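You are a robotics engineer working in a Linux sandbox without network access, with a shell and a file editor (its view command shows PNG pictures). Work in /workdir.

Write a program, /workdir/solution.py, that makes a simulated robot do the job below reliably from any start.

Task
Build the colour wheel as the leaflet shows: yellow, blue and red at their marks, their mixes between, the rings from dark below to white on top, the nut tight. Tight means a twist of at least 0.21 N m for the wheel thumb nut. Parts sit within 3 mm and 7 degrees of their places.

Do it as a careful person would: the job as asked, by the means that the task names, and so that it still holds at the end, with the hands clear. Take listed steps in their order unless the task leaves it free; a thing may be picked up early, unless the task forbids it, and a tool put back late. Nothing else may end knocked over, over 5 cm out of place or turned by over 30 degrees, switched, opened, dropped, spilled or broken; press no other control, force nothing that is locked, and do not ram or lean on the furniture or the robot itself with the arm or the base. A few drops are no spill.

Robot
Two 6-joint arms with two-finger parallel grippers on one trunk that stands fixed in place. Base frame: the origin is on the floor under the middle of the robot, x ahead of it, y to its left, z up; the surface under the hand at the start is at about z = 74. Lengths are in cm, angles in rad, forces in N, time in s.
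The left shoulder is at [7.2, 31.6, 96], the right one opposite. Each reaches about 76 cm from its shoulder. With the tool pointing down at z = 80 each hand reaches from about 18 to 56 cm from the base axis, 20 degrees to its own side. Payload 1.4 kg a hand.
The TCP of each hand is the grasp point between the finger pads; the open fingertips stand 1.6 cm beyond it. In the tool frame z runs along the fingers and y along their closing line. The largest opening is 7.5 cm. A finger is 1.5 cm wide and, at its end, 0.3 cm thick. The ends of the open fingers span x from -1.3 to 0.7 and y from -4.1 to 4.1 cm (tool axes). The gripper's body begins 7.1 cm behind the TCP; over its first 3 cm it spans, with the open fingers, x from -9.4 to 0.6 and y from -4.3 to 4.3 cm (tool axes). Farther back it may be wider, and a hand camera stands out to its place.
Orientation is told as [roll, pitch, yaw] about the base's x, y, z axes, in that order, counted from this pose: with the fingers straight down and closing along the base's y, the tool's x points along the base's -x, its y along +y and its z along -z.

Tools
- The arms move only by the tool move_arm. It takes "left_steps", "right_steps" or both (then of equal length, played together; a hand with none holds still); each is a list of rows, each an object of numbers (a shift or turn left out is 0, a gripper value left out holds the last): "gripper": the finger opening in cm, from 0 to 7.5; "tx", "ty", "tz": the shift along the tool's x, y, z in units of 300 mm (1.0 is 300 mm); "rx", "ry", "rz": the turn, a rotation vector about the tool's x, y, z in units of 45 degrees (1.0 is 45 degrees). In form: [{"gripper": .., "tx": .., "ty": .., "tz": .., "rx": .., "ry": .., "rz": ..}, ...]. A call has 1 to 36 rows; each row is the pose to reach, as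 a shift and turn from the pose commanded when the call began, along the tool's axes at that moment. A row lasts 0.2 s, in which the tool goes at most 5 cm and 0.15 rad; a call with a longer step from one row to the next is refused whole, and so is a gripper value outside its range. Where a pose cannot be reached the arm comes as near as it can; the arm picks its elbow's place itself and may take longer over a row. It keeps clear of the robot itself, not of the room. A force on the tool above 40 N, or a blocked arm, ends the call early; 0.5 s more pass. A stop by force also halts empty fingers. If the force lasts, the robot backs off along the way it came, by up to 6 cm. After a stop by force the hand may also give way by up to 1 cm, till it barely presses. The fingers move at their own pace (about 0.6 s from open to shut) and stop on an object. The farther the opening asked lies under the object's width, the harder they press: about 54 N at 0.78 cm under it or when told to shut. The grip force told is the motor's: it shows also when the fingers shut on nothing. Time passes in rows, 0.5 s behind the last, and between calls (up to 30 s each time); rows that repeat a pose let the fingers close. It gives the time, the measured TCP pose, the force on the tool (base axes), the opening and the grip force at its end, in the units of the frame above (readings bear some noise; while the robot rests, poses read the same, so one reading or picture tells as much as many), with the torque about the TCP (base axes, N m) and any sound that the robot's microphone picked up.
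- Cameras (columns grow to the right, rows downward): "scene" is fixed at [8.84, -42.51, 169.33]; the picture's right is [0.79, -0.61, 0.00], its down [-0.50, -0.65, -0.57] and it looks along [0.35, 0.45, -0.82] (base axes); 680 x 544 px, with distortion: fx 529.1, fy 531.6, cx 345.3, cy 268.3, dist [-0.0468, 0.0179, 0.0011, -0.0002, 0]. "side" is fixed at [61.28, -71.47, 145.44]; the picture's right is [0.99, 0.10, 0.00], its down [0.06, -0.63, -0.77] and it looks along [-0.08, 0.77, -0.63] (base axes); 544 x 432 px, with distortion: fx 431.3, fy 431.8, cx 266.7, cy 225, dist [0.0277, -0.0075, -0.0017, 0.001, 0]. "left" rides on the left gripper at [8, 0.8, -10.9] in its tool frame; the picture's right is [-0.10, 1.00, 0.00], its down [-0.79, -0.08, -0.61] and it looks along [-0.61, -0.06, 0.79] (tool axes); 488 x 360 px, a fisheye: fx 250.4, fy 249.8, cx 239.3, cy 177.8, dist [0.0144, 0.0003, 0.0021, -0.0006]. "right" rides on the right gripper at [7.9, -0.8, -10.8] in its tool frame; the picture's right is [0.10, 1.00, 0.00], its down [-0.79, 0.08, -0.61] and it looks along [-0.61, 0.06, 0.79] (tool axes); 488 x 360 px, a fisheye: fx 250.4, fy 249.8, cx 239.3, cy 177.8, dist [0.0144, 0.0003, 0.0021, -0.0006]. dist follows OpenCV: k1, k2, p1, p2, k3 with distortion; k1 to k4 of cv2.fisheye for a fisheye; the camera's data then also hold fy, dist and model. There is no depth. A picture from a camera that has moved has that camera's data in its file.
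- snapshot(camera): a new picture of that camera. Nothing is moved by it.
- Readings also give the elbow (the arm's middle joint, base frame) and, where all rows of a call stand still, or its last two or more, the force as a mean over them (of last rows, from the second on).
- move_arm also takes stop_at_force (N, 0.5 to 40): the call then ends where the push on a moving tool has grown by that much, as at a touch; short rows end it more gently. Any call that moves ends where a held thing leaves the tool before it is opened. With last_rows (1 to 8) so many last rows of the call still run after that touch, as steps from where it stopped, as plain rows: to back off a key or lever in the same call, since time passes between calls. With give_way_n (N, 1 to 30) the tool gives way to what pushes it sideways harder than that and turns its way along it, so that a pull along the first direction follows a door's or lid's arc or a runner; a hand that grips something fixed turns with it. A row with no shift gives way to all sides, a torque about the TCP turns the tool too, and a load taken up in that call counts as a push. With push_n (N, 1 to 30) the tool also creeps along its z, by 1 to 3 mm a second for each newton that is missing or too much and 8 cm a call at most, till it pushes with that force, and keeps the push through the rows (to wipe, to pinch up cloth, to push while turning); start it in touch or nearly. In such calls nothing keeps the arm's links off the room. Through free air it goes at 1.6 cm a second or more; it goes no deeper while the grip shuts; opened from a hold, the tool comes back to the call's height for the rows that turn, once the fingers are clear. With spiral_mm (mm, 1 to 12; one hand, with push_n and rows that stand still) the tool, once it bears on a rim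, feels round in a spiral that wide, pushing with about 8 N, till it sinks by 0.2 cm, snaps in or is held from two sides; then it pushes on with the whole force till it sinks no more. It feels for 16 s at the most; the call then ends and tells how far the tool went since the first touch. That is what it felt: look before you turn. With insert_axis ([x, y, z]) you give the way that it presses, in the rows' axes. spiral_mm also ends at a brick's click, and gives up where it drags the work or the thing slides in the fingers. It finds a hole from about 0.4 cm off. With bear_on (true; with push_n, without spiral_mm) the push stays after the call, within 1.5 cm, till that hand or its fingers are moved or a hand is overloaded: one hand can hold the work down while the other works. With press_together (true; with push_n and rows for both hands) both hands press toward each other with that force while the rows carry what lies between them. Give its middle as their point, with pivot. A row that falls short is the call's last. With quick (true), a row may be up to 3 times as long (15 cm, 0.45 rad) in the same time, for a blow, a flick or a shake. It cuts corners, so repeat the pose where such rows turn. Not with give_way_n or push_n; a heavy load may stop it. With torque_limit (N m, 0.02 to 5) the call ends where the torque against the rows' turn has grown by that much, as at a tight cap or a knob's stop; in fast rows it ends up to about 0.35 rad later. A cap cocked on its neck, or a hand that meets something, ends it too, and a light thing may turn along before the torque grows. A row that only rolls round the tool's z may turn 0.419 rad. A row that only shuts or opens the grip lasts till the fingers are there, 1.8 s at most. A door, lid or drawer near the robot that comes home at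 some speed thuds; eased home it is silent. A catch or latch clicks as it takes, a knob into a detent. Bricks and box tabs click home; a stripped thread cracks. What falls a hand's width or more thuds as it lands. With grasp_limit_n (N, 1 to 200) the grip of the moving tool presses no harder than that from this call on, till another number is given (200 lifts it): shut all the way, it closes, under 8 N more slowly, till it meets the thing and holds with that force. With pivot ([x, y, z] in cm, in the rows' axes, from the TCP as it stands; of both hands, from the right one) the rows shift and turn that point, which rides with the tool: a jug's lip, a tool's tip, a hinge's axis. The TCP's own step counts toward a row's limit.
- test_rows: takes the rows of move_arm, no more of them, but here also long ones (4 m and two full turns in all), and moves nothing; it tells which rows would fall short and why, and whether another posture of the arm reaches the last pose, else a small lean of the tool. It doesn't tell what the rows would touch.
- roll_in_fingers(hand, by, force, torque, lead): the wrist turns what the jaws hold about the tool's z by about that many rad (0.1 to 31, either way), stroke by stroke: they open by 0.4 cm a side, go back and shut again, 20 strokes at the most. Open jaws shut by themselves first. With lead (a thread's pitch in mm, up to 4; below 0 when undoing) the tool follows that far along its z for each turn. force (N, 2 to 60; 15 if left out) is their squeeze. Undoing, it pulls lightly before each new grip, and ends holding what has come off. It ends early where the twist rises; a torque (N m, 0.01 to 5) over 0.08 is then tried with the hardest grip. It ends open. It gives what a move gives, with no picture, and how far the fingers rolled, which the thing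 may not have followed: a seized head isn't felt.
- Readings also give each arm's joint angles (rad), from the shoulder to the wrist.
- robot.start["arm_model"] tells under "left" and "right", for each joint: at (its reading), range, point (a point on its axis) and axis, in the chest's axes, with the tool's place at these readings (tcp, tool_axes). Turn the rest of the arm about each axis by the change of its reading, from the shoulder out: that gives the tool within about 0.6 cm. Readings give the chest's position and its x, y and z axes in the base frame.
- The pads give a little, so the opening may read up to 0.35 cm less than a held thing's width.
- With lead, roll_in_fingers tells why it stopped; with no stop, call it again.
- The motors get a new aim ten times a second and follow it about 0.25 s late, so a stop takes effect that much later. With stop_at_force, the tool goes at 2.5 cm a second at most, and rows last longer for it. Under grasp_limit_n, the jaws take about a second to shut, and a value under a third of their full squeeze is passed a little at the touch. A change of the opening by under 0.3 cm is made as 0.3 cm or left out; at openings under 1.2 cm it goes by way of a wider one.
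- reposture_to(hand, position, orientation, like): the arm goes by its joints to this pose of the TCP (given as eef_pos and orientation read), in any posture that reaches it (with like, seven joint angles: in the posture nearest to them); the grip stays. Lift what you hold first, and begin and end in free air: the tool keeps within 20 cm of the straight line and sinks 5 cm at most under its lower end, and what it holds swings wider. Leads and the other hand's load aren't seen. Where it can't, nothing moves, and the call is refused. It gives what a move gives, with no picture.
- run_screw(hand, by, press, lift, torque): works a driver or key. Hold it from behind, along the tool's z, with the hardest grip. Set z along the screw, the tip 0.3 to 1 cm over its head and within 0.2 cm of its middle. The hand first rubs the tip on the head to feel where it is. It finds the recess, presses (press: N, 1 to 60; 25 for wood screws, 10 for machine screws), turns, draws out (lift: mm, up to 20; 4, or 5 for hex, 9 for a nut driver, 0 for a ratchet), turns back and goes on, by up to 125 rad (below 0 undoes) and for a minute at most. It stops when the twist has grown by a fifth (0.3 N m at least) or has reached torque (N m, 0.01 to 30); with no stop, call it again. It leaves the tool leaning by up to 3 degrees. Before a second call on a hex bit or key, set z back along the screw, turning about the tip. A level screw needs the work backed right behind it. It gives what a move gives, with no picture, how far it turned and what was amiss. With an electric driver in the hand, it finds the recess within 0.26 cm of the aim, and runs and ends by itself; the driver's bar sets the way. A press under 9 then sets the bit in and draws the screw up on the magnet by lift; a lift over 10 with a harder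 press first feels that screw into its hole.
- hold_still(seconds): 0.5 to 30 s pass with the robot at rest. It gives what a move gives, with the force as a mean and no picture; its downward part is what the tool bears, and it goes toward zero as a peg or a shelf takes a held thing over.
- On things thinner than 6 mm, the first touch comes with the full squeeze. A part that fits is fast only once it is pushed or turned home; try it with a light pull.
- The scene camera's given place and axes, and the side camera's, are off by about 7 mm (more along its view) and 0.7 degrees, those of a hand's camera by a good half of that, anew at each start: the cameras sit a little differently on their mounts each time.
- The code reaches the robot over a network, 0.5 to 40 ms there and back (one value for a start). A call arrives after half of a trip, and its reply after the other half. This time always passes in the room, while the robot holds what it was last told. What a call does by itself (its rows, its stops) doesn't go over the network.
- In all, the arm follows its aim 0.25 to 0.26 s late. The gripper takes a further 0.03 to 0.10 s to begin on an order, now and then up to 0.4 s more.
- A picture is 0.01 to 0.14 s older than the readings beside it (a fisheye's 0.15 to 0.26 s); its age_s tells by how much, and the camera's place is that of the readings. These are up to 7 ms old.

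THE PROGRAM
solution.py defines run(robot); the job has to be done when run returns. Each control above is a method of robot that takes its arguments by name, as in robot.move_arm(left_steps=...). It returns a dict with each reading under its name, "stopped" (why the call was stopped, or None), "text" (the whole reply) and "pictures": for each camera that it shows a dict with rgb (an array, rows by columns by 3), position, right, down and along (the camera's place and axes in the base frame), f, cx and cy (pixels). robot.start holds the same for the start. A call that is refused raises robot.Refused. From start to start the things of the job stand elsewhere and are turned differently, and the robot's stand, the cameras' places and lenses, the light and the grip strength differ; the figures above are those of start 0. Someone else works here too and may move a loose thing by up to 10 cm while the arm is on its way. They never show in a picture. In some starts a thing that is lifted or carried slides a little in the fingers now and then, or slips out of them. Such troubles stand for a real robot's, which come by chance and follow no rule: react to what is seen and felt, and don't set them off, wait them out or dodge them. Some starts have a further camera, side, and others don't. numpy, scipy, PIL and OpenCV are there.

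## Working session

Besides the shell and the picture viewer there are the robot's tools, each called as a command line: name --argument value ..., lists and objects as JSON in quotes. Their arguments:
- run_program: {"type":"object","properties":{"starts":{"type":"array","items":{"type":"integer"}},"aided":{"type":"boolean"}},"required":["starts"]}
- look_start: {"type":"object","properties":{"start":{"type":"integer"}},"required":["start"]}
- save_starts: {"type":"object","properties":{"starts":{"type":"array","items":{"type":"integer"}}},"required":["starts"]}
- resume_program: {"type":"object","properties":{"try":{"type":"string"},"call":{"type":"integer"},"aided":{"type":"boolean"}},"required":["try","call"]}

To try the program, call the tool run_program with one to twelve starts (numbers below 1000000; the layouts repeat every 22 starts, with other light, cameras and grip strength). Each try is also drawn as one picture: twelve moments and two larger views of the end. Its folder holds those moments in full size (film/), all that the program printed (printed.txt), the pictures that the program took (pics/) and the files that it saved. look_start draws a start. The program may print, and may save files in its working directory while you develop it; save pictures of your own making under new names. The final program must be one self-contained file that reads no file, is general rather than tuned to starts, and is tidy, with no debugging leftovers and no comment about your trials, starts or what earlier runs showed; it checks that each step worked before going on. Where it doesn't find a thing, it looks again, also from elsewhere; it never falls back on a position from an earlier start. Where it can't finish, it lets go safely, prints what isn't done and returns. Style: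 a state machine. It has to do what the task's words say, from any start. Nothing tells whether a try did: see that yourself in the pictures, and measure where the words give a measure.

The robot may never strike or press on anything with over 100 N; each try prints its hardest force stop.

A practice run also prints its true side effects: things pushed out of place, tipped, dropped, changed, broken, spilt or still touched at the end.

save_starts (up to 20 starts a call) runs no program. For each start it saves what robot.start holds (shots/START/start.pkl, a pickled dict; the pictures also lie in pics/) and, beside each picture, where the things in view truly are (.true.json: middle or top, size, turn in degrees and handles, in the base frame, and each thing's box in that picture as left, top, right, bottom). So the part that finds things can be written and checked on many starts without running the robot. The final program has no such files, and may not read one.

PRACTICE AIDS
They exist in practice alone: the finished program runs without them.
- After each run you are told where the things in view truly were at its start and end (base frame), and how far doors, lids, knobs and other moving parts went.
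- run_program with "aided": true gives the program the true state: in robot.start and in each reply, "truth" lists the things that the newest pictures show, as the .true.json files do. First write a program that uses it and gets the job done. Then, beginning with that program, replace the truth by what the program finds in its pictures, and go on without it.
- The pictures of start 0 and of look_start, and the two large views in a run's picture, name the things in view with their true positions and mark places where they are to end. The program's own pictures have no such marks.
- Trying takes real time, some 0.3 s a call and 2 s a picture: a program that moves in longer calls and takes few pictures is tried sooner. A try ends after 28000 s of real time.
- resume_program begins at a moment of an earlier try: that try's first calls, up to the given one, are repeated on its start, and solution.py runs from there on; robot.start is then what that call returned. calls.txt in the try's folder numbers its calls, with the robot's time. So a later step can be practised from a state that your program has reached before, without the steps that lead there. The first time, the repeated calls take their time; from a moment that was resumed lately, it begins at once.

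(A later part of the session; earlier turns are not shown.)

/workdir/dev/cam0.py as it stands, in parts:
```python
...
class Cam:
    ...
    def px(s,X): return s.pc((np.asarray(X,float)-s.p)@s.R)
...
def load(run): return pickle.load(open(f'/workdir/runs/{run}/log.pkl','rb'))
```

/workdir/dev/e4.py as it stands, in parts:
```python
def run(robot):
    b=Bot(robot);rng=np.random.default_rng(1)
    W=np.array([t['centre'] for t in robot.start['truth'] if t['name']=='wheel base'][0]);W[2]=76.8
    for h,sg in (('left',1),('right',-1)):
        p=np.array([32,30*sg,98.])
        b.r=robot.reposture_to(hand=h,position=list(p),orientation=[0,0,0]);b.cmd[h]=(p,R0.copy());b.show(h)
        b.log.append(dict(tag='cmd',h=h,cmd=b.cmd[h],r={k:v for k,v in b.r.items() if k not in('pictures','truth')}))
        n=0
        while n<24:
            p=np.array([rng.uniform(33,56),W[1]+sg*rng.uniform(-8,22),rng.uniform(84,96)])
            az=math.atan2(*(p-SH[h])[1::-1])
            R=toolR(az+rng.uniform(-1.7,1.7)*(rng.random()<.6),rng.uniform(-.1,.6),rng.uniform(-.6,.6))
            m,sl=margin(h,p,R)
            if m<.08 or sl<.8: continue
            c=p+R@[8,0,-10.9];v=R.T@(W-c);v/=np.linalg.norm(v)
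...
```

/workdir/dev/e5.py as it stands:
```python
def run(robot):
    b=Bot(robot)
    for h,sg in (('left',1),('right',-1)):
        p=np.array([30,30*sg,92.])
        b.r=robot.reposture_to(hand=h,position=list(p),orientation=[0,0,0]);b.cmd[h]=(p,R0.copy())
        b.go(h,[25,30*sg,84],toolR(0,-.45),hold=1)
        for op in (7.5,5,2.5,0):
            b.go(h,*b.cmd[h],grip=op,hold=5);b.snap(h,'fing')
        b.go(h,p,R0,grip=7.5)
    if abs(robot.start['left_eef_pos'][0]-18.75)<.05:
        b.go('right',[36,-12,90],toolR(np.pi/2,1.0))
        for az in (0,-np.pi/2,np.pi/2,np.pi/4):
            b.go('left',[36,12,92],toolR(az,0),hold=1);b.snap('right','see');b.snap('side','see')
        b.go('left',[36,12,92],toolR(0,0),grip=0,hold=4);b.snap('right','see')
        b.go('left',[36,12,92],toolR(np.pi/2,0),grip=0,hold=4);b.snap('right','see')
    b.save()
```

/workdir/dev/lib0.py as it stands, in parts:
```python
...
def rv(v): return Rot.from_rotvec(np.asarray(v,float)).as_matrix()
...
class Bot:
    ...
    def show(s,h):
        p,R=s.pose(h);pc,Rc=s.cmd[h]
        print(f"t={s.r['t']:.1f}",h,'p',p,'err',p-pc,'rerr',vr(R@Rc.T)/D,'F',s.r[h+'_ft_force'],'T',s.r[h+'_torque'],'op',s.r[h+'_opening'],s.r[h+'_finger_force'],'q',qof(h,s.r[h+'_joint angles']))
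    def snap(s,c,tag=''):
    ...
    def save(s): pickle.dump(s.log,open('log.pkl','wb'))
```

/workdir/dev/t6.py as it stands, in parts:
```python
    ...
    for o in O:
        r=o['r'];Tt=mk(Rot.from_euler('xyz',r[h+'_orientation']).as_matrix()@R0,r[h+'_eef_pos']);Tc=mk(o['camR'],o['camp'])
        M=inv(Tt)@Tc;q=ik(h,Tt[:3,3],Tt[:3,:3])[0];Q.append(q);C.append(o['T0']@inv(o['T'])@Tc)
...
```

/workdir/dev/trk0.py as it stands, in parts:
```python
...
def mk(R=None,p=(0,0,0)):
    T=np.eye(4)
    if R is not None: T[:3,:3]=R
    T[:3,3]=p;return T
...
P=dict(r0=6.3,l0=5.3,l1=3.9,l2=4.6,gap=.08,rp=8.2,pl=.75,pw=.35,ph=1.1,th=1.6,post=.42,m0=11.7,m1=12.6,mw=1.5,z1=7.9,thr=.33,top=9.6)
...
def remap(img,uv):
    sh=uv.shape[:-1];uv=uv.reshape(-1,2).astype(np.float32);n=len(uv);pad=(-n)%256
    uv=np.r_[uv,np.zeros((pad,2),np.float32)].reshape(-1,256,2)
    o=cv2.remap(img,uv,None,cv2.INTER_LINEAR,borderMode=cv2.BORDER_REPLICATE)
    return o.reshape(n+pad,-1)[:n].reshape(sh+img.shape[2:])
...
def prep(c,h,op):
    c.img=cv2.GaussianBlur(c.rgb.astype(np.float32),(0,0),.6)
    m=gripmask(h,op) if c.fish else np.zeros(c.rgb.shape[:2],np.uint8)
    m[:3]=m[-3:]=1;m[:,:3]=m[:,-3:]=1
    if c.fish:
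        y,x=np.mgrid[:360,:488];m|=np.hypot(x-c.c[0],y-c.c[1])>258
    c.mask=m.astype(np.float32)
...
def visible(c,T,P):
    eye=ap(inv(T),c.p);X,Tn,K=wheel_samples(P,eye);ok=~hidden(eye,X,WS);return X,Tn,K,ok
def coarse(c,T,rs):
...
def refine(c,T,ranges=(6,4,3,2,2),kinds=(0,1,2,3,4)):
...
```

View /workdir/v/a.png

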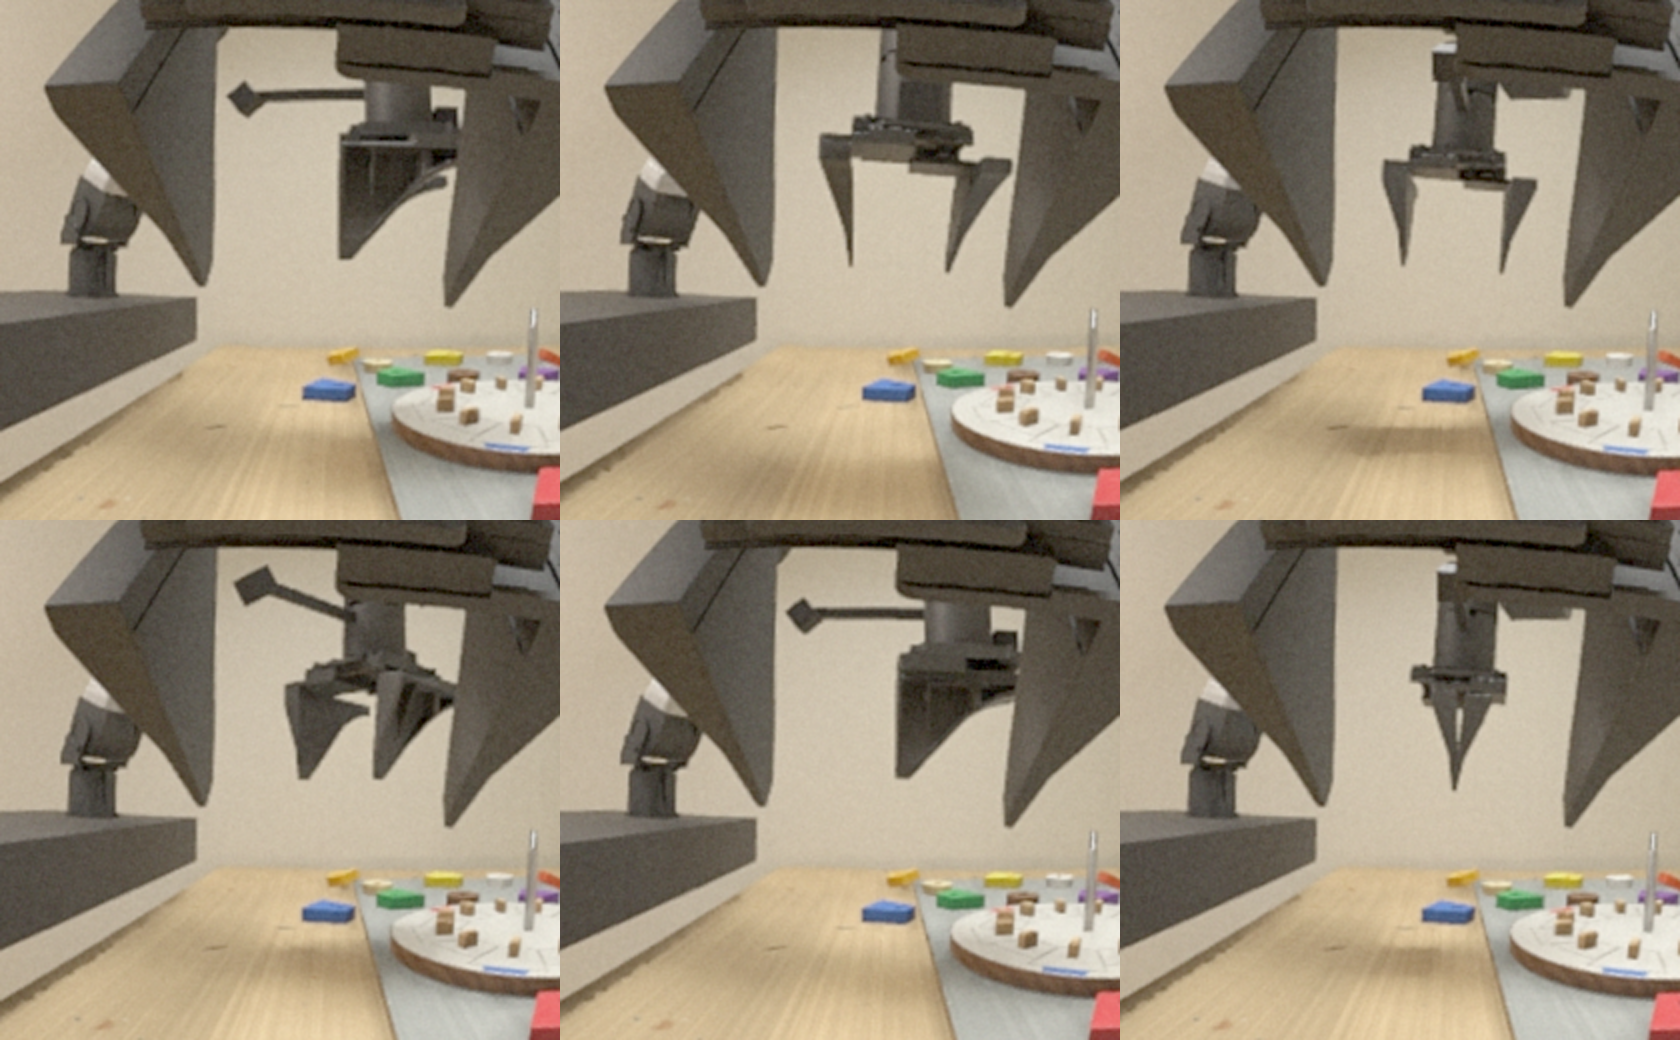

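```bash
cd /workdir; python3 - <<'EOF'
import sys;sys.path.insert(0,'dev')
from cam0 import *
L=load('006_start1');S=[l for l in L if l['tag']=='fing']
ims=[]
for l in [S[0],S[1],S[3],S[4]]:
    im=np.asarray(l['pic']['rgb']);im=(255*(im/255.)**.55).astype(np.uint8)
    im=cv2.resize(im[110:360,50:440],None,fx=2.4,fy=2.4,interpolation=cv2.INTER_CUBIC)
    ims.append(im)
Image.fromarray(np.vstack([np.hstack(ims[:2]),np.hstack(ims[2:])])).save('v/a.png')
EOF
```

```text
(no output)
```

View /workdir/v/a.png

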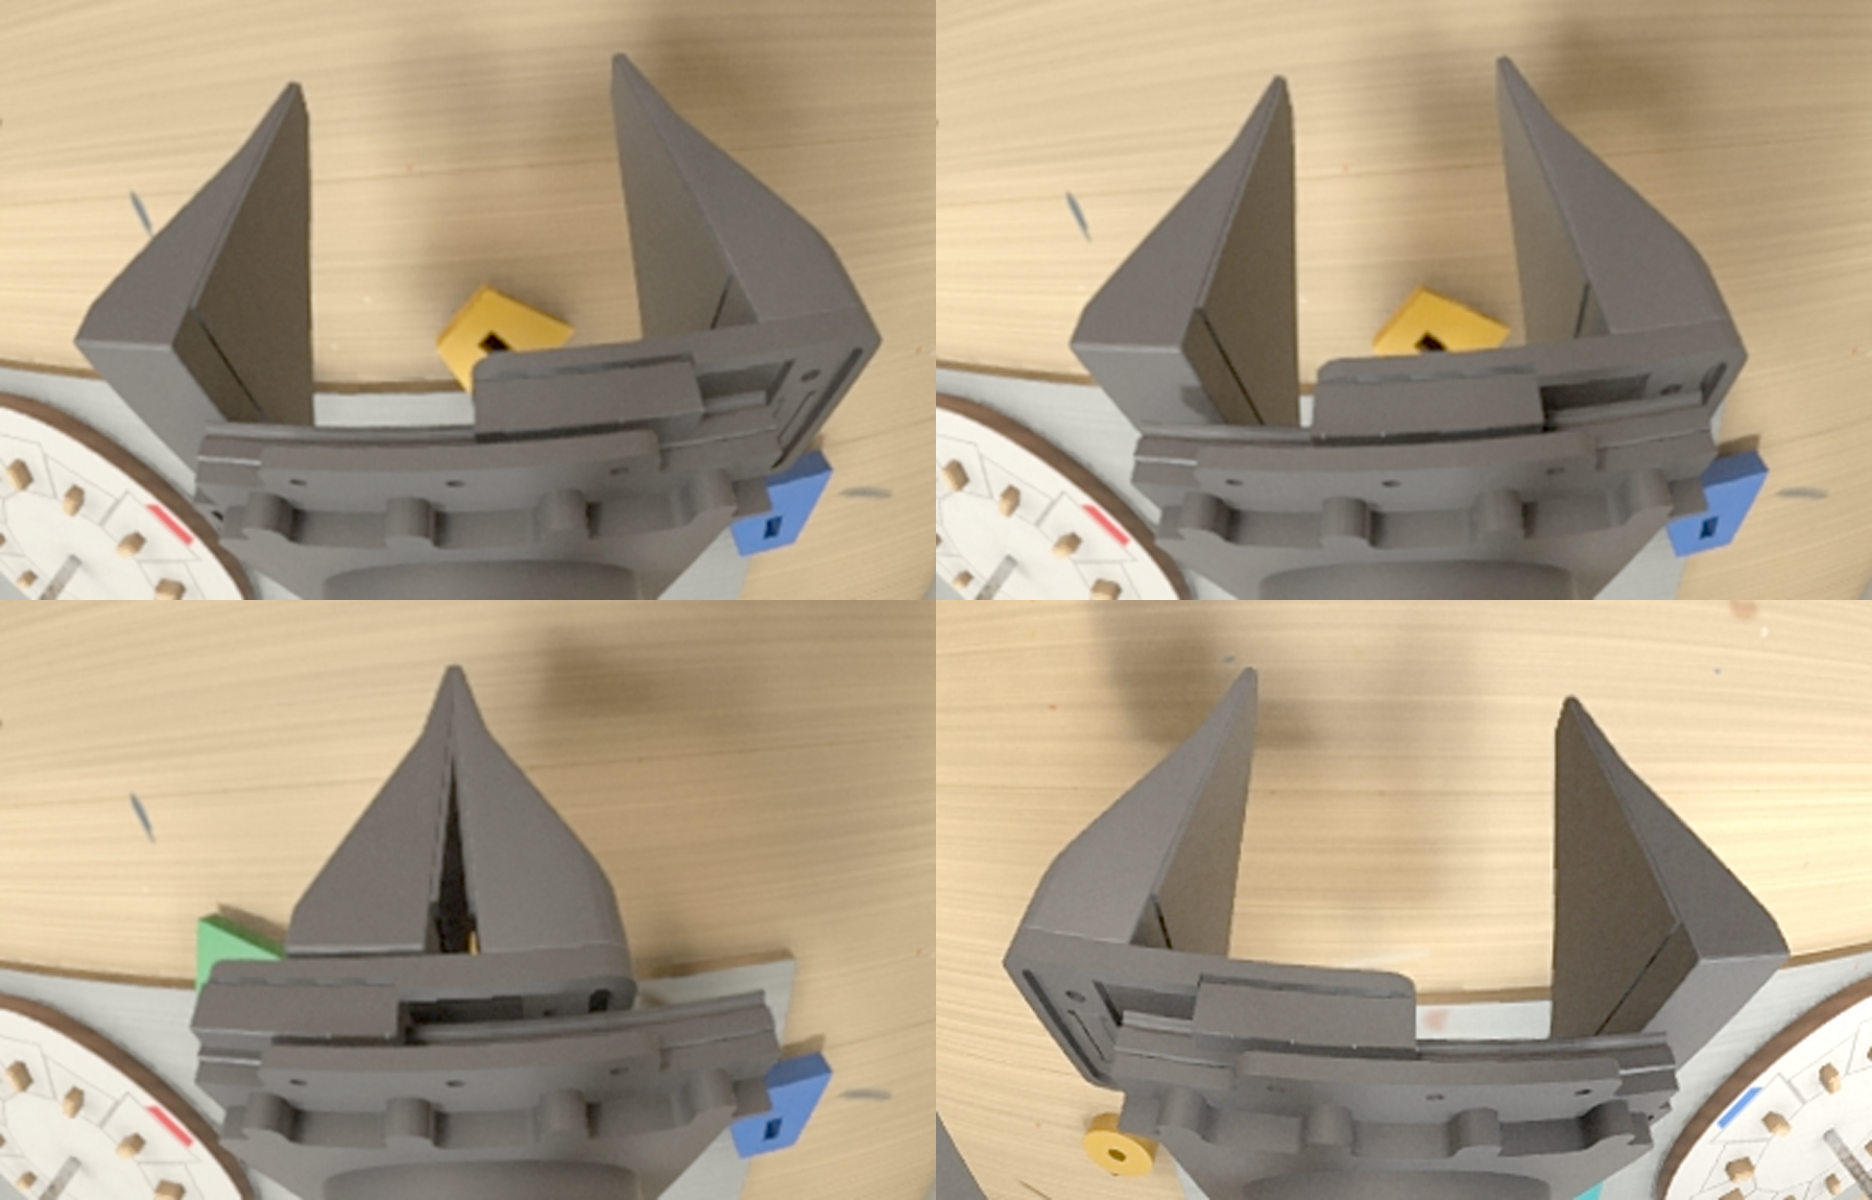

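```bash
mkdir -p /workdir/src; cd /workdir/src; cat > p1_geom.py <<'EOF'
"""Builds the colour wheel: twelve blocks on their pegs, five rings on the post, the nut tight.

Lengths are in cm and angles in rad. Poses are 4 x 4 matrices in the robot's base frame.
"""
import math
from collections import namedtuple

import cv2
import numpy as np
from scipy.optimize import least_squares, linear_sum_assignment
from scipy.spatial import ConvexHull
from scipy.spatial.transform import Rotation

cv2.setNumThreads(1)

# ---------------------------------------------------------------------------- geometry

DEG = math.pi / 180
EX, EY, UP = np.eye(3)
inv = np.linalg.inv
norm = np.linalg.norm


def unit(v):
    return np.asarray(v, float) / (norm(v, axis=-1, keepdims=True) + 1e-12)


def wrap(angle):
    return (angle + math.pi) % (2 * math.pi) - math.pi


def rot(vector):
    return cv2.Rodrigues(np.asarray(vector, float))[0]


def rotvec(R):
    return Rotation.from_matrix(R).as_rotvec()


def pose(R=None, p=(0, 0, 0)):
    T = np.eye(4)
    if R is not None:
        T[:3, :3] = R
    T[:3, 3] = p
    return T


def turn(vector):
    return pose(rot(vector))


def shift(vector):
    return pose(p=vector)


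def apply(T, points):
    return np.asarray(points, float) @ T[:3, :3].T + T[:3, 3]


def nudge(T, step):
    """T shifted by step[:3] and turned about its own origin by step[3:], in base axes."""
    return pose(rot(step[3:]) @ T[:3, :3], T[:3, 3] + step[:3])


def offset(T, origin):
    """The step that nudges origin to T."""
    return np.r_[T[:3, 3] - origin[:3, 3], rotvec(T[:3, :3] @ origin[:3, :3].T)]


def heading(v):
    return math.atan2(v[1], v[0])


def upright(p, yaw):
    return pose(rot(UP * yaw), p)


def tilt_of(T):
    return math.acos(min(1.0, abs(T[2, 2])))


# ---------------------------------------------------------------------------- arm kinematics
# Joints: azimuth, shoulder, elbow, wrist pitch, wrist swing, roll.

SHOULDER = {'left': np.array([6.0, 30.0, 96.0]), 'right': np.array([6.0, -30.0, 96.0])}
SIDE = {'left': 1, 'right': -1}
Q_MIN = np.array([-2.583, -1.536, 0.035, -1.536, 0.035, -2.059])
Q_MAX = np.array([2.583, 2.059, 3.054, 1.536, 3.107, 2.059])
UPPER_ARM, FOREARM, FOREARM_BEND = 26.4, math.hypot(24.5, 6), math.atan2(6, 24.5)
TOOL_DOWN = np.diag([-1.0, 1.0, -1.0])


def chain(hand, q):
    """The tool's pose, and a point and the direction of each joint's axis."""
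    base = rot(UP * q[0])
    fore = base @ rot(EY * (q[1] + q[2] - math.pi / 2))
    wrist = base @ rot(EY * (q[1] + q[2] + q[3] - math.pi))
    swung = wrist @ rot(EX * (math.pi / 2 - q[4]))
    palm = swung @ rot(UP * -q[5])
    p1 = SHOULDER[hand] + 2 * base[:, 0]
    p2 = p1 + base @ [UPPER_ARM * math.sin(q[1]), 0, UPPER_ARM * math.cos(q[1])]
    p3 = p2 + fore @ [24.5, 0, 6]
    p4 = p3 - 7.4 * wrist[:, 2]
    points = np.array([SHOULDER[hand], p1, p2, p3, p4, p4])
    axes = np.array([UP, base[:, 1], base[:, 1], base[:, 1], -wrist[:, 0], -swung[:, 2]])
    return pose(palm @ TOOL_DOWN, p4 + palm @ [-4.4, 0, -16.63]), points, axes


def forward(hand, q):
    return chain(hand, q)[0]


def jacobian(hand, q):
    T, points, axes = chain(hand, q)
    return np.c_[np.cross(axes, T[:3, 3] - points), axes].T


def inverse(hand, T):
    """Joint angles for a pose, and by how much the arm could still stretch."""
    wrist = apply(T, [-4.4, 0, -16.63]) - SHOULDER[hand]
    azimuth = heading(wrist)
    palm = rot(UP * -azimuth) @ T[:3, :3] @ TOOL_DOWN
    pitch, swing = math.atan2(palm[0, 2], palm[2, 2]), math.asin(max(-1.0, min(1.0, palm[1, 2])))
    roll = -heading(rot(EX * swing) @ rot(EY * -pitch) @ palm[:, 0])
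    x = math.hypot(wrist[0], wrist[1]) + 7.4 * math.sin(pitch) - 2
    z = wrist[2] + 7.4 * math.cos(pitch)
    span = math.hypot(x, z)
    cosine = (span ** 2 - UPPER_ARM ** 2 - FOREARM ** 2) / (2 * UPPER_ARM * FOREARM)
    bend = math.acos(max(-1.0, min(1.0, cosine)))
    shoulder = math.atan2(x, z) - math.atan2(FOREARM * math.sin(bend), UPPER_ARM + FOREARM * math.cos(bend))
    elbow = bend + FOREARM_BEND
    q = np.array([azimuth, shoulder, elbow, pitch + math.pi - shoulder - elbow, swing + math.pi / 2, roll])
    return q, UPPER_ARM + FOREARM - span


def tool_axes(azimuth, lean, roll=0.0):
    """Fingers down, leaning outward along the azimuth, then rolled."""
    return rot(UP * azimuth) @ rot(EY * -lean) @ rot(UP * roll) @ TOOL_DOWN


# ---------------------------------------------------------------------------- pictures

def sample(image, uv):
    """Bilinear lookup of an array of pixel positions."""
    flat = uv.reshape(-1, 2).astype(np.float32)
    grid = np.r_[flat, np.zeros((-len(flat) % 512, 2), np.float32)].reshape(-1, 512, 2)
    values = cv2.remap(image, grid, None, cv2.INTER_LINEAR, borderMode=cv2.BORDER_REPLICATE)
    return values.reshape((-1,) + image.shape[2:])[:len(flat)].reshape(uv.shape[:-1] + image.shape[2:])


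class View:
    """A picture with its lens, its camera's pose and a mask of what shows nothing of the scene."""

    def __init__(self, picture):
        self.rgb = np.asarray(picture['rgb'])
        u, _, vt = np.linalg.svd(np.array([picture['right'], picture['down'], picture['along']], float).T)
        self.T = pose(u @ vt, picture['position'])
        self.focal = np.array([picture['f'], picture.get('fy', picture['f'])])
        self.centre = np.array([picture['cx'], picture['cy']])
        self.dist = np.r_[picture.get('dist', []), np.zeros(5)]
        self.fisheye = picture.get('model') == 'fisheye'
        self.image = cv2.GaussianBlur(self.rgb.astype(np.float32), (0, 0), 0.6)
        self.blind = np.ones(self.rgb.shape[:2], np.float32)
        self.blind[3:-3, 3:-3] = 0
        if self.fisheye:
            y, x = np.indices(self.blind.shape)
            self.blind[np.hypot(x - self.centre[0], y - self.centre[1]) > 1.03 * self.focal[0]] = 1

    @property
    def eye(self):
        return self.T[:3, 3]

    def lens(self, X):
        """Pixels of points given in the camera's axes."""
        k = self.dist
        if self.fisheye:
            radius = np.hypot(X[..., 0], X[..., 1]) + 1e-9
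            angle = np.arctan2(radius, X[..., 2])
            a2 = np.minimum(angle ** 2, 2.0)
            gain = angle * (1 + a2 * (k[0] + a2 * (k[1] + a2 * (k[2] + a2 * k[3])))) / radius
            return X[..., :2] * gain[..., None] * self.focal + self.centre
        depth = np.maximum(X[..., 2], 1.0)
        x, y = X[..., 0] / depth, X[..., 1] / depth
        r2 = np.minimum(x * x + y * y, 1.5)
        gain = 1 + r2 * (k[0] + r2 * (k[1] + r2 * k[4]))
        return np.stack([x * gain + 2 * k[2] * x * y + k[3] * (r2 + 2 * x * x),
                         y * gain + k[2] * (r2 + 2 * y * y) + 2 * k[3] * x * y], -1) * self.focal + self.centre

    def project(self, points):
        return self.lens((np.asarray(points, float) - self.eye) @ self.T[:3, :3])

    def cover(self, points, grow):
        """Marks the convex outline of these points as blind."""
        mask = np.zeros(self.blind.shape, np.uint8)
        outline = cv2.convexHull(self.project(points).round().astype(np.int32))
        cv2.fillConvexPoly(mask, outline, 1)
        cv2.polylines(mask, [outline], True, 1, 2 * grow + 1)
        self.blind[mask > 0] = 1
EOF
cd ../dev; cat > fing.py <<'EOF'
exec(open('/workdir/src/p1_geom.py').read())
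import pickle
from PIL import Image
np.set_printoptions(precision=3,suppress=True,linewidth=170)
def readT(r,h): return pose(Rotation.from_euler('xyz',r[h+'_orientation']).as_matrix()@TOOL_DOWN,r[h+'_eef_pos'])
obs=[];Ms={'left':[],'right':[]}
for n in range(6):
    for l in pickle.load(open(f'/workdir/runs/006_start{n}/log.pkl','rb')):
        if l['tag']=='fing':
            h=l['cam'];v=View(l['pic']);Ms[h].append(inv(readT(l['last'],h))@v.T);obs.append((n,h,l['last'][h+'_opening'],v))
for n in range(6,20):
    s=pickle.load(open(f'/workdir/shots/{n}/start.pkl','rb'))
    for h in SIDE: obs.append((n,h,s[h+'_opening'],View(s['pictures'][h])))
M0={}
for h in SIDE:
    m=np.mean(Ms[h],0);u,_,vt=np.linalg.svd(m[:3,:3]);M0[h]=pose(u@vt,m[:3,3]);print(h,M0[h],np.std(Ms[h],0)[:3,3])
keys=sorted({o[:2] for o in obs})
# vertices: back far, tip back, tip front inner, tip front outer, kink, A2, A3, B2, B3, slider end top
def verts(g):
    xf=g[0]
    c=[[g[1],g[2],-2.5],[g[3],g[4],1.55],[xf,g[5],g[6]],[xf,g[7],g[8]]]
    return np.array(c+[[xf,g[9],g[10]],[xf,g[11],g[12]]]),np.array(c+[[xf,g[13],g[14]],[xf,g[15],g[16]]])
g=np.array([.45,-4,.25,-.5,0,.12,1.6,.55,-1,2.45,-5.2,2.7,-6.9,2.55,-6,2.7,-6.9])
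NS=[12,2,6,10,3];RG=[(.25,.95),(.35,.65),(.15,.85),(.1,.9),(.25,.75)]
def pts(g,h,op):
    X=[];Tn=[]
    for V,sg in zip(verts(g),(1,-1)):
        V=V*[1,1,1]+[0,op/2,0];s=sg*SIDE[h];V=V*[1,s,1]
        for i in range(5):
            t=np.linspace(*RG[i],NS[i]);X.append(V[i]+t[:,None]*(V[i+1]-V[i]));Tn.append(np.tile(unit(V[i+1]-V[i])*s,(NS[i],1)))
    return np.concatenate(X),np.concatenate(Tn)
x={k:np.zeros(6) for k in keys}
def meas(v,X,Tn,rng):
    uv=v.project(X);t=unit(v.project(X+.02*Tn)-uv);n=np.c_[t[:,1],-t[:,0]];off=np.arange(-rng-2,rng+2.01,.5)
    I=sample(v.image,uv[:,None]+off[None,:,None]*n[:,None]).mean(2)
    S=(I[:,4:]-I[:,:-4])*(I[:,:-4]<.75*I[:,4:]);o=off[2:-2];i=S[:,1:-1].argmax(1)+1;r=np.arange(len(S))
    a,b,c=S[r,i-1],S[r,i],S[r,i+1];sub=np.clip(.5*(a-c)/(a-2*b+c-1e-9),-.5,.5)
    return uv+n*(o[i]+.5*sub)[:,None],n,(b>20)*1.
from scipy.sparse import lil_matrix
for rng in (16,10,6,4,3):
    Z=[]
    for n,h,op,v in obs:
        v.T=nudge(M0[h],x[n,h]);X,Tn=pts(g,h,op);tg,nn,w=meas(v,X,Tn,rng)
        if op<1: w[:14]=0;w[33:47]=0
        Z.append((tg,nn,w))
    def res(p):
        out=[]
        for (n,h,op,v),(tg,nn,w) in zip(obs,Z):
            k=keys.index((n,h));v.T=nudge(M0[h],p[17+6*k:23+6*k]);out.append(((v.project(pts(p[:17],h,op)[0])-tg)*nn).sum(1)*w)
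        return np.r_[np.concatenate(out),(p[17:].reshape(-1,6)/[.3,.3,.3,.008,.008,.008]).ravel()*.4,(p[:17]-g0)*.3]
    if rng==16: g0=g.copy()
    p=np.r_[g,np.ravel([x[k] for k in keys])];N=len(res(p));Sp=lil_matrix((N,len(p)));Sp[:,:17]=1
    for j,o in enumerate(obs): k=keys.index(o[:2]);Sp[66*j:66*j+66,17+6*k:23+6*k]=1
    for j in range(6*len(keys)): Sp[66*len(obs)+j,17+j]=1
    o=least_squares(res,p,jac_sparsity=Sp,loss='soft_l1',f_scale=rng*.2,x_scale='jac',max_nfev=25);g=o.x[:17]
    for j,k in enumerate(keys): x[k]=o.x[17+6*j:23+6*j]
    r=o.fun[:66*len(obs)];print(rng,np.median(abs(r[r!=0])),g)
A=np.array([x[k] for k in keys]);print(A.mean(0),A.std(0));print(*verts(g),sep='\n')
print(np.median(r.reshape(-1,66),0))
pickle.dump((g,x,M0),open('fing.pkl','wb'))
ims=[]
for j in (0,2,7,60):
    n,h,op,v=obs[j];v.T=nudge(M0[h],x[n,h]);im=cv2.resize(v.rgb,None,fx=2,fy=2,interpolation=cv2.INTER_CUBIC)
    for u in v.project(pts(g,h,op)[0]): cv2.circle(im,tuple(((u+.5)*2-.5).round().astype(int).tolist()),1,(0,255,0),-1)
    ims.append(im[240:640,120:860])
Image.fromarray(np.vstack([np.hstack(ims[:2]),np.hstack(ims[2:])])).save('/workdir/v/a.png')
EOF
time python3 fing.py
```

```text
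left [[ -0.097  -0.787  -0.61    8.018]
 [  0.995  -0.077  -0.06    0.774]
 [  0.     -0.612   0.791 -10.931]
 [  0.      0.      0.      1.   ]] [0.11  0.09  0.077]
right [[  0.098  -0.787  -0.609   8.021]
 [  0.995   0.078   0.06   -0.795]
 [  0.     -0.612   0.791 -10.967]
 [  0.      0.      0.      1.   ]] [0.062 0.031 0.06 ]
16 0.36499165697972735 [  0.78   -4.07    0.113  -0.543  -0.022   0.119   1.702   0.641  -1.297   2.169  -5.09    1.938  -4.995   1.509  -3.115   5.807 -19.442]
10 0.25401786960118444 [  0.914  -4.188   0.138  -0.434  -0.028   0.073   1.895   0.638  -1.316   2.055  -4.75    3.197  -5.688   1.278  -2.898   3.838 -10.823]
6 0.24095812419788476 [ 0.918 -4.098  0.133 -0.469 -0.022  0.064  1.837  0.656 -1.389  2.365 -5.538  4.299 -6.567  1.771 -4.069  1.667 -2.652]
4 0.23724869938432003 [ 0.908 -4.088  0.131 -0.475 -0.023  0.063  1.842  0.651 -1.345  2.399 -5.7    3.243 -5.904  2.131 -4.881  2.172 -6.974]
3 0.23502923107857157 [ 0.929 -4.052  0.128 -0.461 -0.02   0.06   1.812  0.65  -1.375  2.627 -6.368  3.049 -5.472  2.33  -5.392  2.266 -5.624]
[ 0.001 -0.03   0.026 -0.003  0.005 -0.002] [0.302 0.223 0.404 0.009 0.004 0.004]
[[-4.052  0.128 -2.5  ]
 [-0.461 -0.02   1.55 ]
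 [ 0.929  0.06   1.812]
 [ 0.929  0.65  -1.375]
 [ 0.929  2.627 -6.368]
 [ 0.929  3.049 -5.472]]
[[-4.052  0.128 -2.5  ]
 [-0.461 -0.02   1.55 ]
 [ 0.929  0.06   1.812]
 [ 0.929  0.65  -1.375]
 [ 0.929  2.33  -5.392]
 [ 0.929  2.266 -5.624]]
[ 0.025  0.     0.    -0.047 -0.114 -0.197 -0.223 -0.117  0.     0.     0.     0.     0.     0.     0.    -0.373 -0.14   0.     0.     0.     0.     0.     0.     0.
 -0.09  -0.136 -0.211 -0.277 -0.064  1.261  0.     0.     0.     0.256  0.129  0.096  0.016 -0.006 -0.068 -0.143 -0.123 -0.046  0.037  0.128  0.292  0.     0.     0.456
  0.045  0.021  0.089  0.18   0.226  0.074  0.03   0.047  0.079  0.083  0.025  0.021  0.062  0.023  0.021  0.163 -0.44   0.   ]
real	0m47.406s
user	0m43.938s
sys	0m0.658s
```

View /workdir/v/a.png

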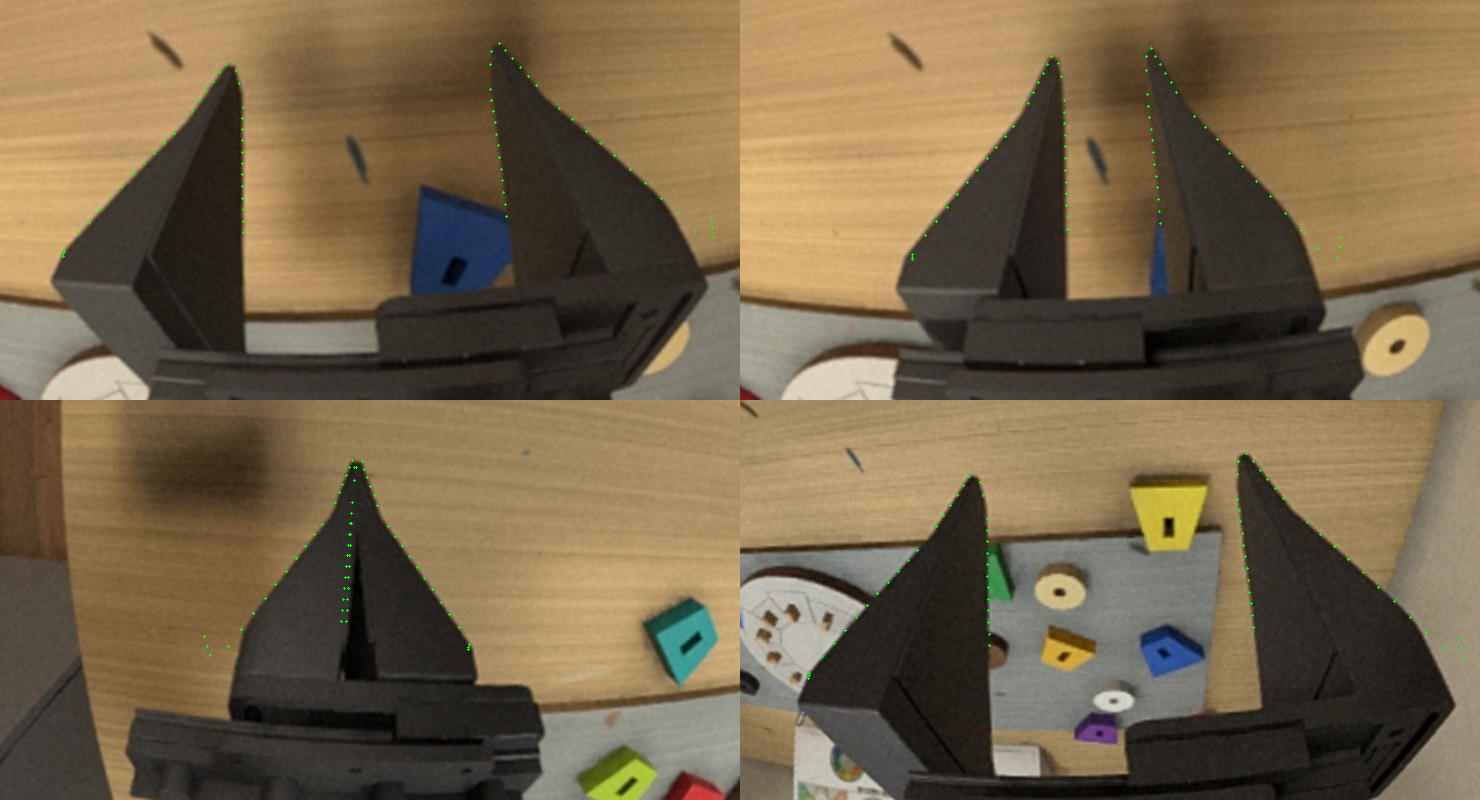

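```bash
cd /workdir/dev; python3 - <<'EOF'
s=open('fing.py').read()
s=s.replace("""    c=[[g[1],g[2],-2.5],[g[3],g[4],1.55],[xf,g[5],g[6]],[xf,g[7],g[8]]]
    return np.array(c+[[xf,g[9],g[10]],[xf,g[11],g[12]]]),np.array(c+[[xf,g[13],g[14]],[xf,g[15],g[16]]])""",
"""    c=[[g[1],g[2],-2.5],[g[3],g[4],g[6]],[xf,g[5],g[6]],[g[11],g[7],g[8]],[g[10],g[9],-5.],[g[10],g[9],-6.]]
    return np.array(c),np.array(c)""")
s=s.replace("2.45,-5.2,2.7,-6.9,2.55,-6,2.7,-6.9])","2.1,.8,.8,0,0,0,0,0])").replace("[.45,-4,.25,-.5,0,.12,1.6,.55,-1,","[.85,-4,.13,-.3,0,.06,1.8,.65,-1.3,")
s=s.replace("        if op<1:","        w[30:33]=0;w[63:]=0\n        if op<1:").replace("(16,10,6,4,3)","(16,6,3)")
open('fing.py','w').write(s)
EOF
time python3 fing.py; python3 - <<'EOF'
import pickle,numpy as np
np.set_printoptions(precision=3,suppress=True)
g,x,M0=pickle.load(open('/workdir/dev/fing.pkl','rb'))
for k in x:
    if k[0] in (1,4,9): print(k,M0[k[1]][:3,:3].T@x[k][:3],M0[k[1]][:3,:3].T@x[k][3:]*57.3)
EOF
python3 t6.py 2>&1 | grep -E "005|mount"
```

```text
left [[ -0.097  -0.787  -0.61    8.018]
 [  0.995  -0.077  -0.06    0.774]
 [  0.     -0.612   0.791 -10.931]
 [  0.      0.      0.      1.   ]] [0.11  0.09  0.077]
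right [[  0.098  -0.787  -0.609   8.021]
 [  0.995   0.078   0.06   -0.795]
 [  0.     -0.612   0.791 -10.967]
 [  0.      0.      0.      1.   ]] [0.062 0.031 0.06 ]
16 0.30664029954325234 [ 0.868 -4.111  0.118 -0.315 -0.016  0.098  1.667  0.656 -1.379  2.128  0.892  0.859  0.     0.     0.     0.     0.   ]
6 0.24949595731848637 [ 0.879 -3.979  0.107 -0.396 -0.008  0.079  1.67   0.649 -1.419  2.103  0.905  0.862  0.     0.     0.     0.     0.   ]
3 0.23496098389476322 [ 0.885 -3.968  0.107 -0.41  -0.008  0.07   1.653  0.658 -1.44   2.089  0.925  0.867  0.     0.     0.     0.     0.   ]
[-0.001 -0.018 -0.007 -0.002  0.    -0.002] [0.301 0.21  0.404 0.007 0.005 0.005]
[[-3.968  0.107 -2.5  ]
 [-0.41  -0.008  1.653]
 [ 0.885  0.07   1.653]
 [ 0.867  0.658 -1.44 ]
 [ 0.925  2.089 -5.   ]
 [ 0.925  2.089 -6.   ]]
[[-3.968  0.107 -2.5  ]
 [-0.41  -0.008  1.653]
 [ 0.885  0.07   1.653]
 [ 0.867  0.658 -1.44 ]
 [ 0.925  2.089 -5.   ]
 [ 0.925  2.089 -6.   ]]
[ 0.092  0.018  0.    -0.064 -0.13  -0.238 -0.328 -0.096  0.     0.     0.     0.     0.    -0.111  0.    -0.293 -0.188  0.     0.     0.     0.     0.     0.     0.
  0.     0.     0.016  0.03   0.045  0.054  0.     0.     0.     0.259  0.148  0.073  0.    -0.022 -0.158 -0.198 -0.135 -0.022  0.065  0.219  0.292  0.121 -0.02   0.347
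  0.145  0.131  0.135  0.196  0.247  0.009 -0.003 -0.012  0.028  0.012 -0.002 -0.009 -0.013 -0.004 -0.001  0.     0.     0.   ]
(1, 'left') [-0.105  0.449  0.466] [-0.186  0.329  0.157]
(1, 'right') [-0.397  0.171  0.285] [ 0.07  -0.312  0.026]
(4, 'left') [-0.289  0.345  0.541] [-0.018  0.484  0.147]
(4, 'right') [ 0.317  0.216 -0.629] [-0.037 -0.151 -0.07 ]
(9, 'left') [0.154 0.126 0.309] [-0.352  0.47   0.572]
(9, 'right') [ 0.066 -0.163 -0.069] [ 0.337 -0.113  0.143]
005_start1 left
     off [ 0.859  1.716 -2.199  1.415  0.721  1.266] mount [0.053 0.728 0.312] [-0.447 -0.11  -0.081] 
005_start1 right
     off [ 0.294 -3.683  4.366 -1.798  0.073  4.174] mount [-0.586 -0.243  0.484] [-0.902  0.185  0.389] 
     s [ 0.019 -0.007 -0.002  0.005 -0.002  0.001]
005_start4 left
     off [ 0.596 -0.998  0.018 -0.144  1.101 -3.171] mount [-0.257  0.22   0.467] [-0.444  0.242  0.242] 
005_start4 right
     off [-0.74  -4.218  2.348 -1.891 -2.78  -0.879] mount [ 0.298 -0.128 -0.393] [-0.78  -0.006 -0.113] 
005_start9 left
     off [-0.099 -2.276  2.19  -2.015  0.031 -0.369] mount [0.223 0.241 0.346] [-0.686  0.492  0.266] 
005_start9 right
     off [ 0.152 -3.162  2.298 -1.089 -0.506  0.151] mount [ 0.063 -0.358 -0.066] [-0.27   0.006 -0.012] 
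real	0m32.336s
user	0m29.836s
sys	0m0.341s
```

```bash
cd /workdir/dev; cat > col0.py <<'EOF'
import trk0
from trk0 import *
import json
P.update(r0=6.19,rp=8.23,pl=.76,pw=.36,ph=1.2,mw=1.6,th=1.55,post=.455)
out=[];tops=[]
for n in range(20):
    s=pickle.load(open(f'/workdir/shots/{n}/start.pkl','rb'));tr=json.load(open(f'/workdir/shots/{n}/pics/000_scene.true.json'))['things']
    W=mk(None,tr[0]['centre'][:2]+[76.78])
    for cam in ('scene','side'):
        if cam not in s['pictures']: continue
        c=Cam(s['pictures'][cam]);prep(c,'left',7.5)
        # shift search
        best=None
        for k in range(2):
            rs=np.random.default_rng(k);X,Tn,K,ok=visible(c,W,P)
            T=coarse(c,W,rs);T,ng,fr,rms=refine(c,T,(3,2,2),(2,3,4))
            if best is None or ng>best[1]: best=(T,ng,fr,rms)
        T=best[0]
        # camera rotation only, to put the wheel centre right
        a=unit(T[:3,3]-c.p);b=unit(W[:3,3]-c.p);c.R=rv(np.cross(a,b))@c.R
        print(n,cam,best[1],round(best[2],2),(T[:3,3]-W[:3,3]).round(1),c.f[0],c.p,c.rgb.shape)
        out.append((n,cam,c.p,c.R))
        if cam=='scene':
            g=np.arange(-58,58,.2);gx=np.arange(28,80,.2);Y,X=np.meshgrid(W[1,3]-g,gx[::-1]);uv=c.px(np.stack([X,Y,0*X+75.2],-1)).astype(np.float32)
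            im=cv2.remap(c.rgb,uv[...,0],uv[...,1],cv2.INTER_CUBIC)
            cv2.rectangle(im,(int(14*5),int(8*5)),(int(102*5),int(41.7*5)),(255,0,255),1);cv2.putText(im,str(n),(3,20),0,.7,(0,255,0),2)
            tops.append(im)
pickle.dump(out,open('col0.pkl','wb'))
tops.append(tops[0]*0)
Image.fromarray(np.vstack([np.hstack(tops[3*i:3*i+3]) for i in range(7)])).save('/workdir/v/a.png')
EOF
python3 col0.py | grep scene
```

```text
0 scene 244 0.95 [-1.2  0.4 -1.2] 529.1 [  8.84 -42.51 169.33] (544, 680, 3)
1 scene 249 0.97 [-1.3  1.5 -0.6] 507.2 [ 75.11 -78.53 142.44] (544, 680, 3)
2 scene 245 0.95 [ 0.9 -0.3 -0.5] 511.8 [ 30.1  -59.15 173.55] (544, 680, 3)
3 scene 248 0.96 [-0.2  1.2  1.7] 506.0 [ 69.92 -72.55 148.36] (544, 680, 3)
4 scene 239 0.93 [-0.7  1.5  0. ] 531.9 [ 58.88 -76.75 143.45] (544, 680, 3)
5 scene 248 0.96 [ 0.   0.3 -0.4] 671.8 [ 68.65 -89.96 181.89] (544, 680, 3)
6 scene 247 0.96 [-0.9  0.4  0.7] 507.7 [ 82.88 -63.17 156.42] (544, 680, 3)
7 scene 233 0.94 [0.2 1.4 0.2] 491.2 [ 53.87 -74.75 154.15] (544, 680, 3)
8 scene 253 0.98 [ 0.4 -0.1  0.8] 563.4 [ 85.64  56.21 170.89] (544, 680, 3)
9 scene 247 0.96 [ 0.8  0.6 -0.7] 495.7 [ 46.35 -62.99 159.13] (544, 680, 3)
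10 scene 246 0.95 [0.4 0.6 0.2] 494.4 [ 56.76 -58.24 175.9 ] (544, 680, 3)
11 scene 248 0.96 [0.8 0.3 0.5] 491.8 [ 73.43 -58.31 161.39] (544, 680, 3)
12 scene 246 0.95 [ 0.3 -0.2 -1.7] 574.1 [ 77.29 -70.14 150.82] (544, 680, 3)
13 scene 241 0.94 [-1.5  1.   0.7] 696.4 [ 60.42 -98.2  171.83] (544, 680, 3)
14 scene 165 0.64 [-1.5  1.2 -1.5] 696.4 [-10.47 -83.16 232.07] (544, 680, 3)
15 scene 244 0.95 [ 0.2 -0.2  0.4] 696.4 [  46.47 -112.17  221.9 ] (544, 680, 3)
16 scene 244 0.95 [ 1.4  0.6 -1. ] 471.0 [ 67.6  -79.   152.79] (544, 680, 3)
17 scene 247 0.96 [-0.7  0.9  1.5] 553.2 [ 84.17 -66.49 146.93] (544, 680, 3)
18 scene 244 0.95 [ 0.8  1.8 -0.2] 479.4 [ 12.18 -42.54 170.72] (544, 680, 3)
19 scene 245 0.95 [ 0.1 -0.6  1.1] 456.1 [ 28.45 -60.96 168.39] (544, 680, 3)
numpy/_core/fromnumeric.py:3860: RuntimeWarning: Mean of empty slice.
  return _methods._mean(a, axis=axis, dtype=dtype,
numpy/_core/_methods.py:144: RuntimeWarning: invalid value encountered in scalar divide
  ret = ret.dtype.type(ret / rcount)
```

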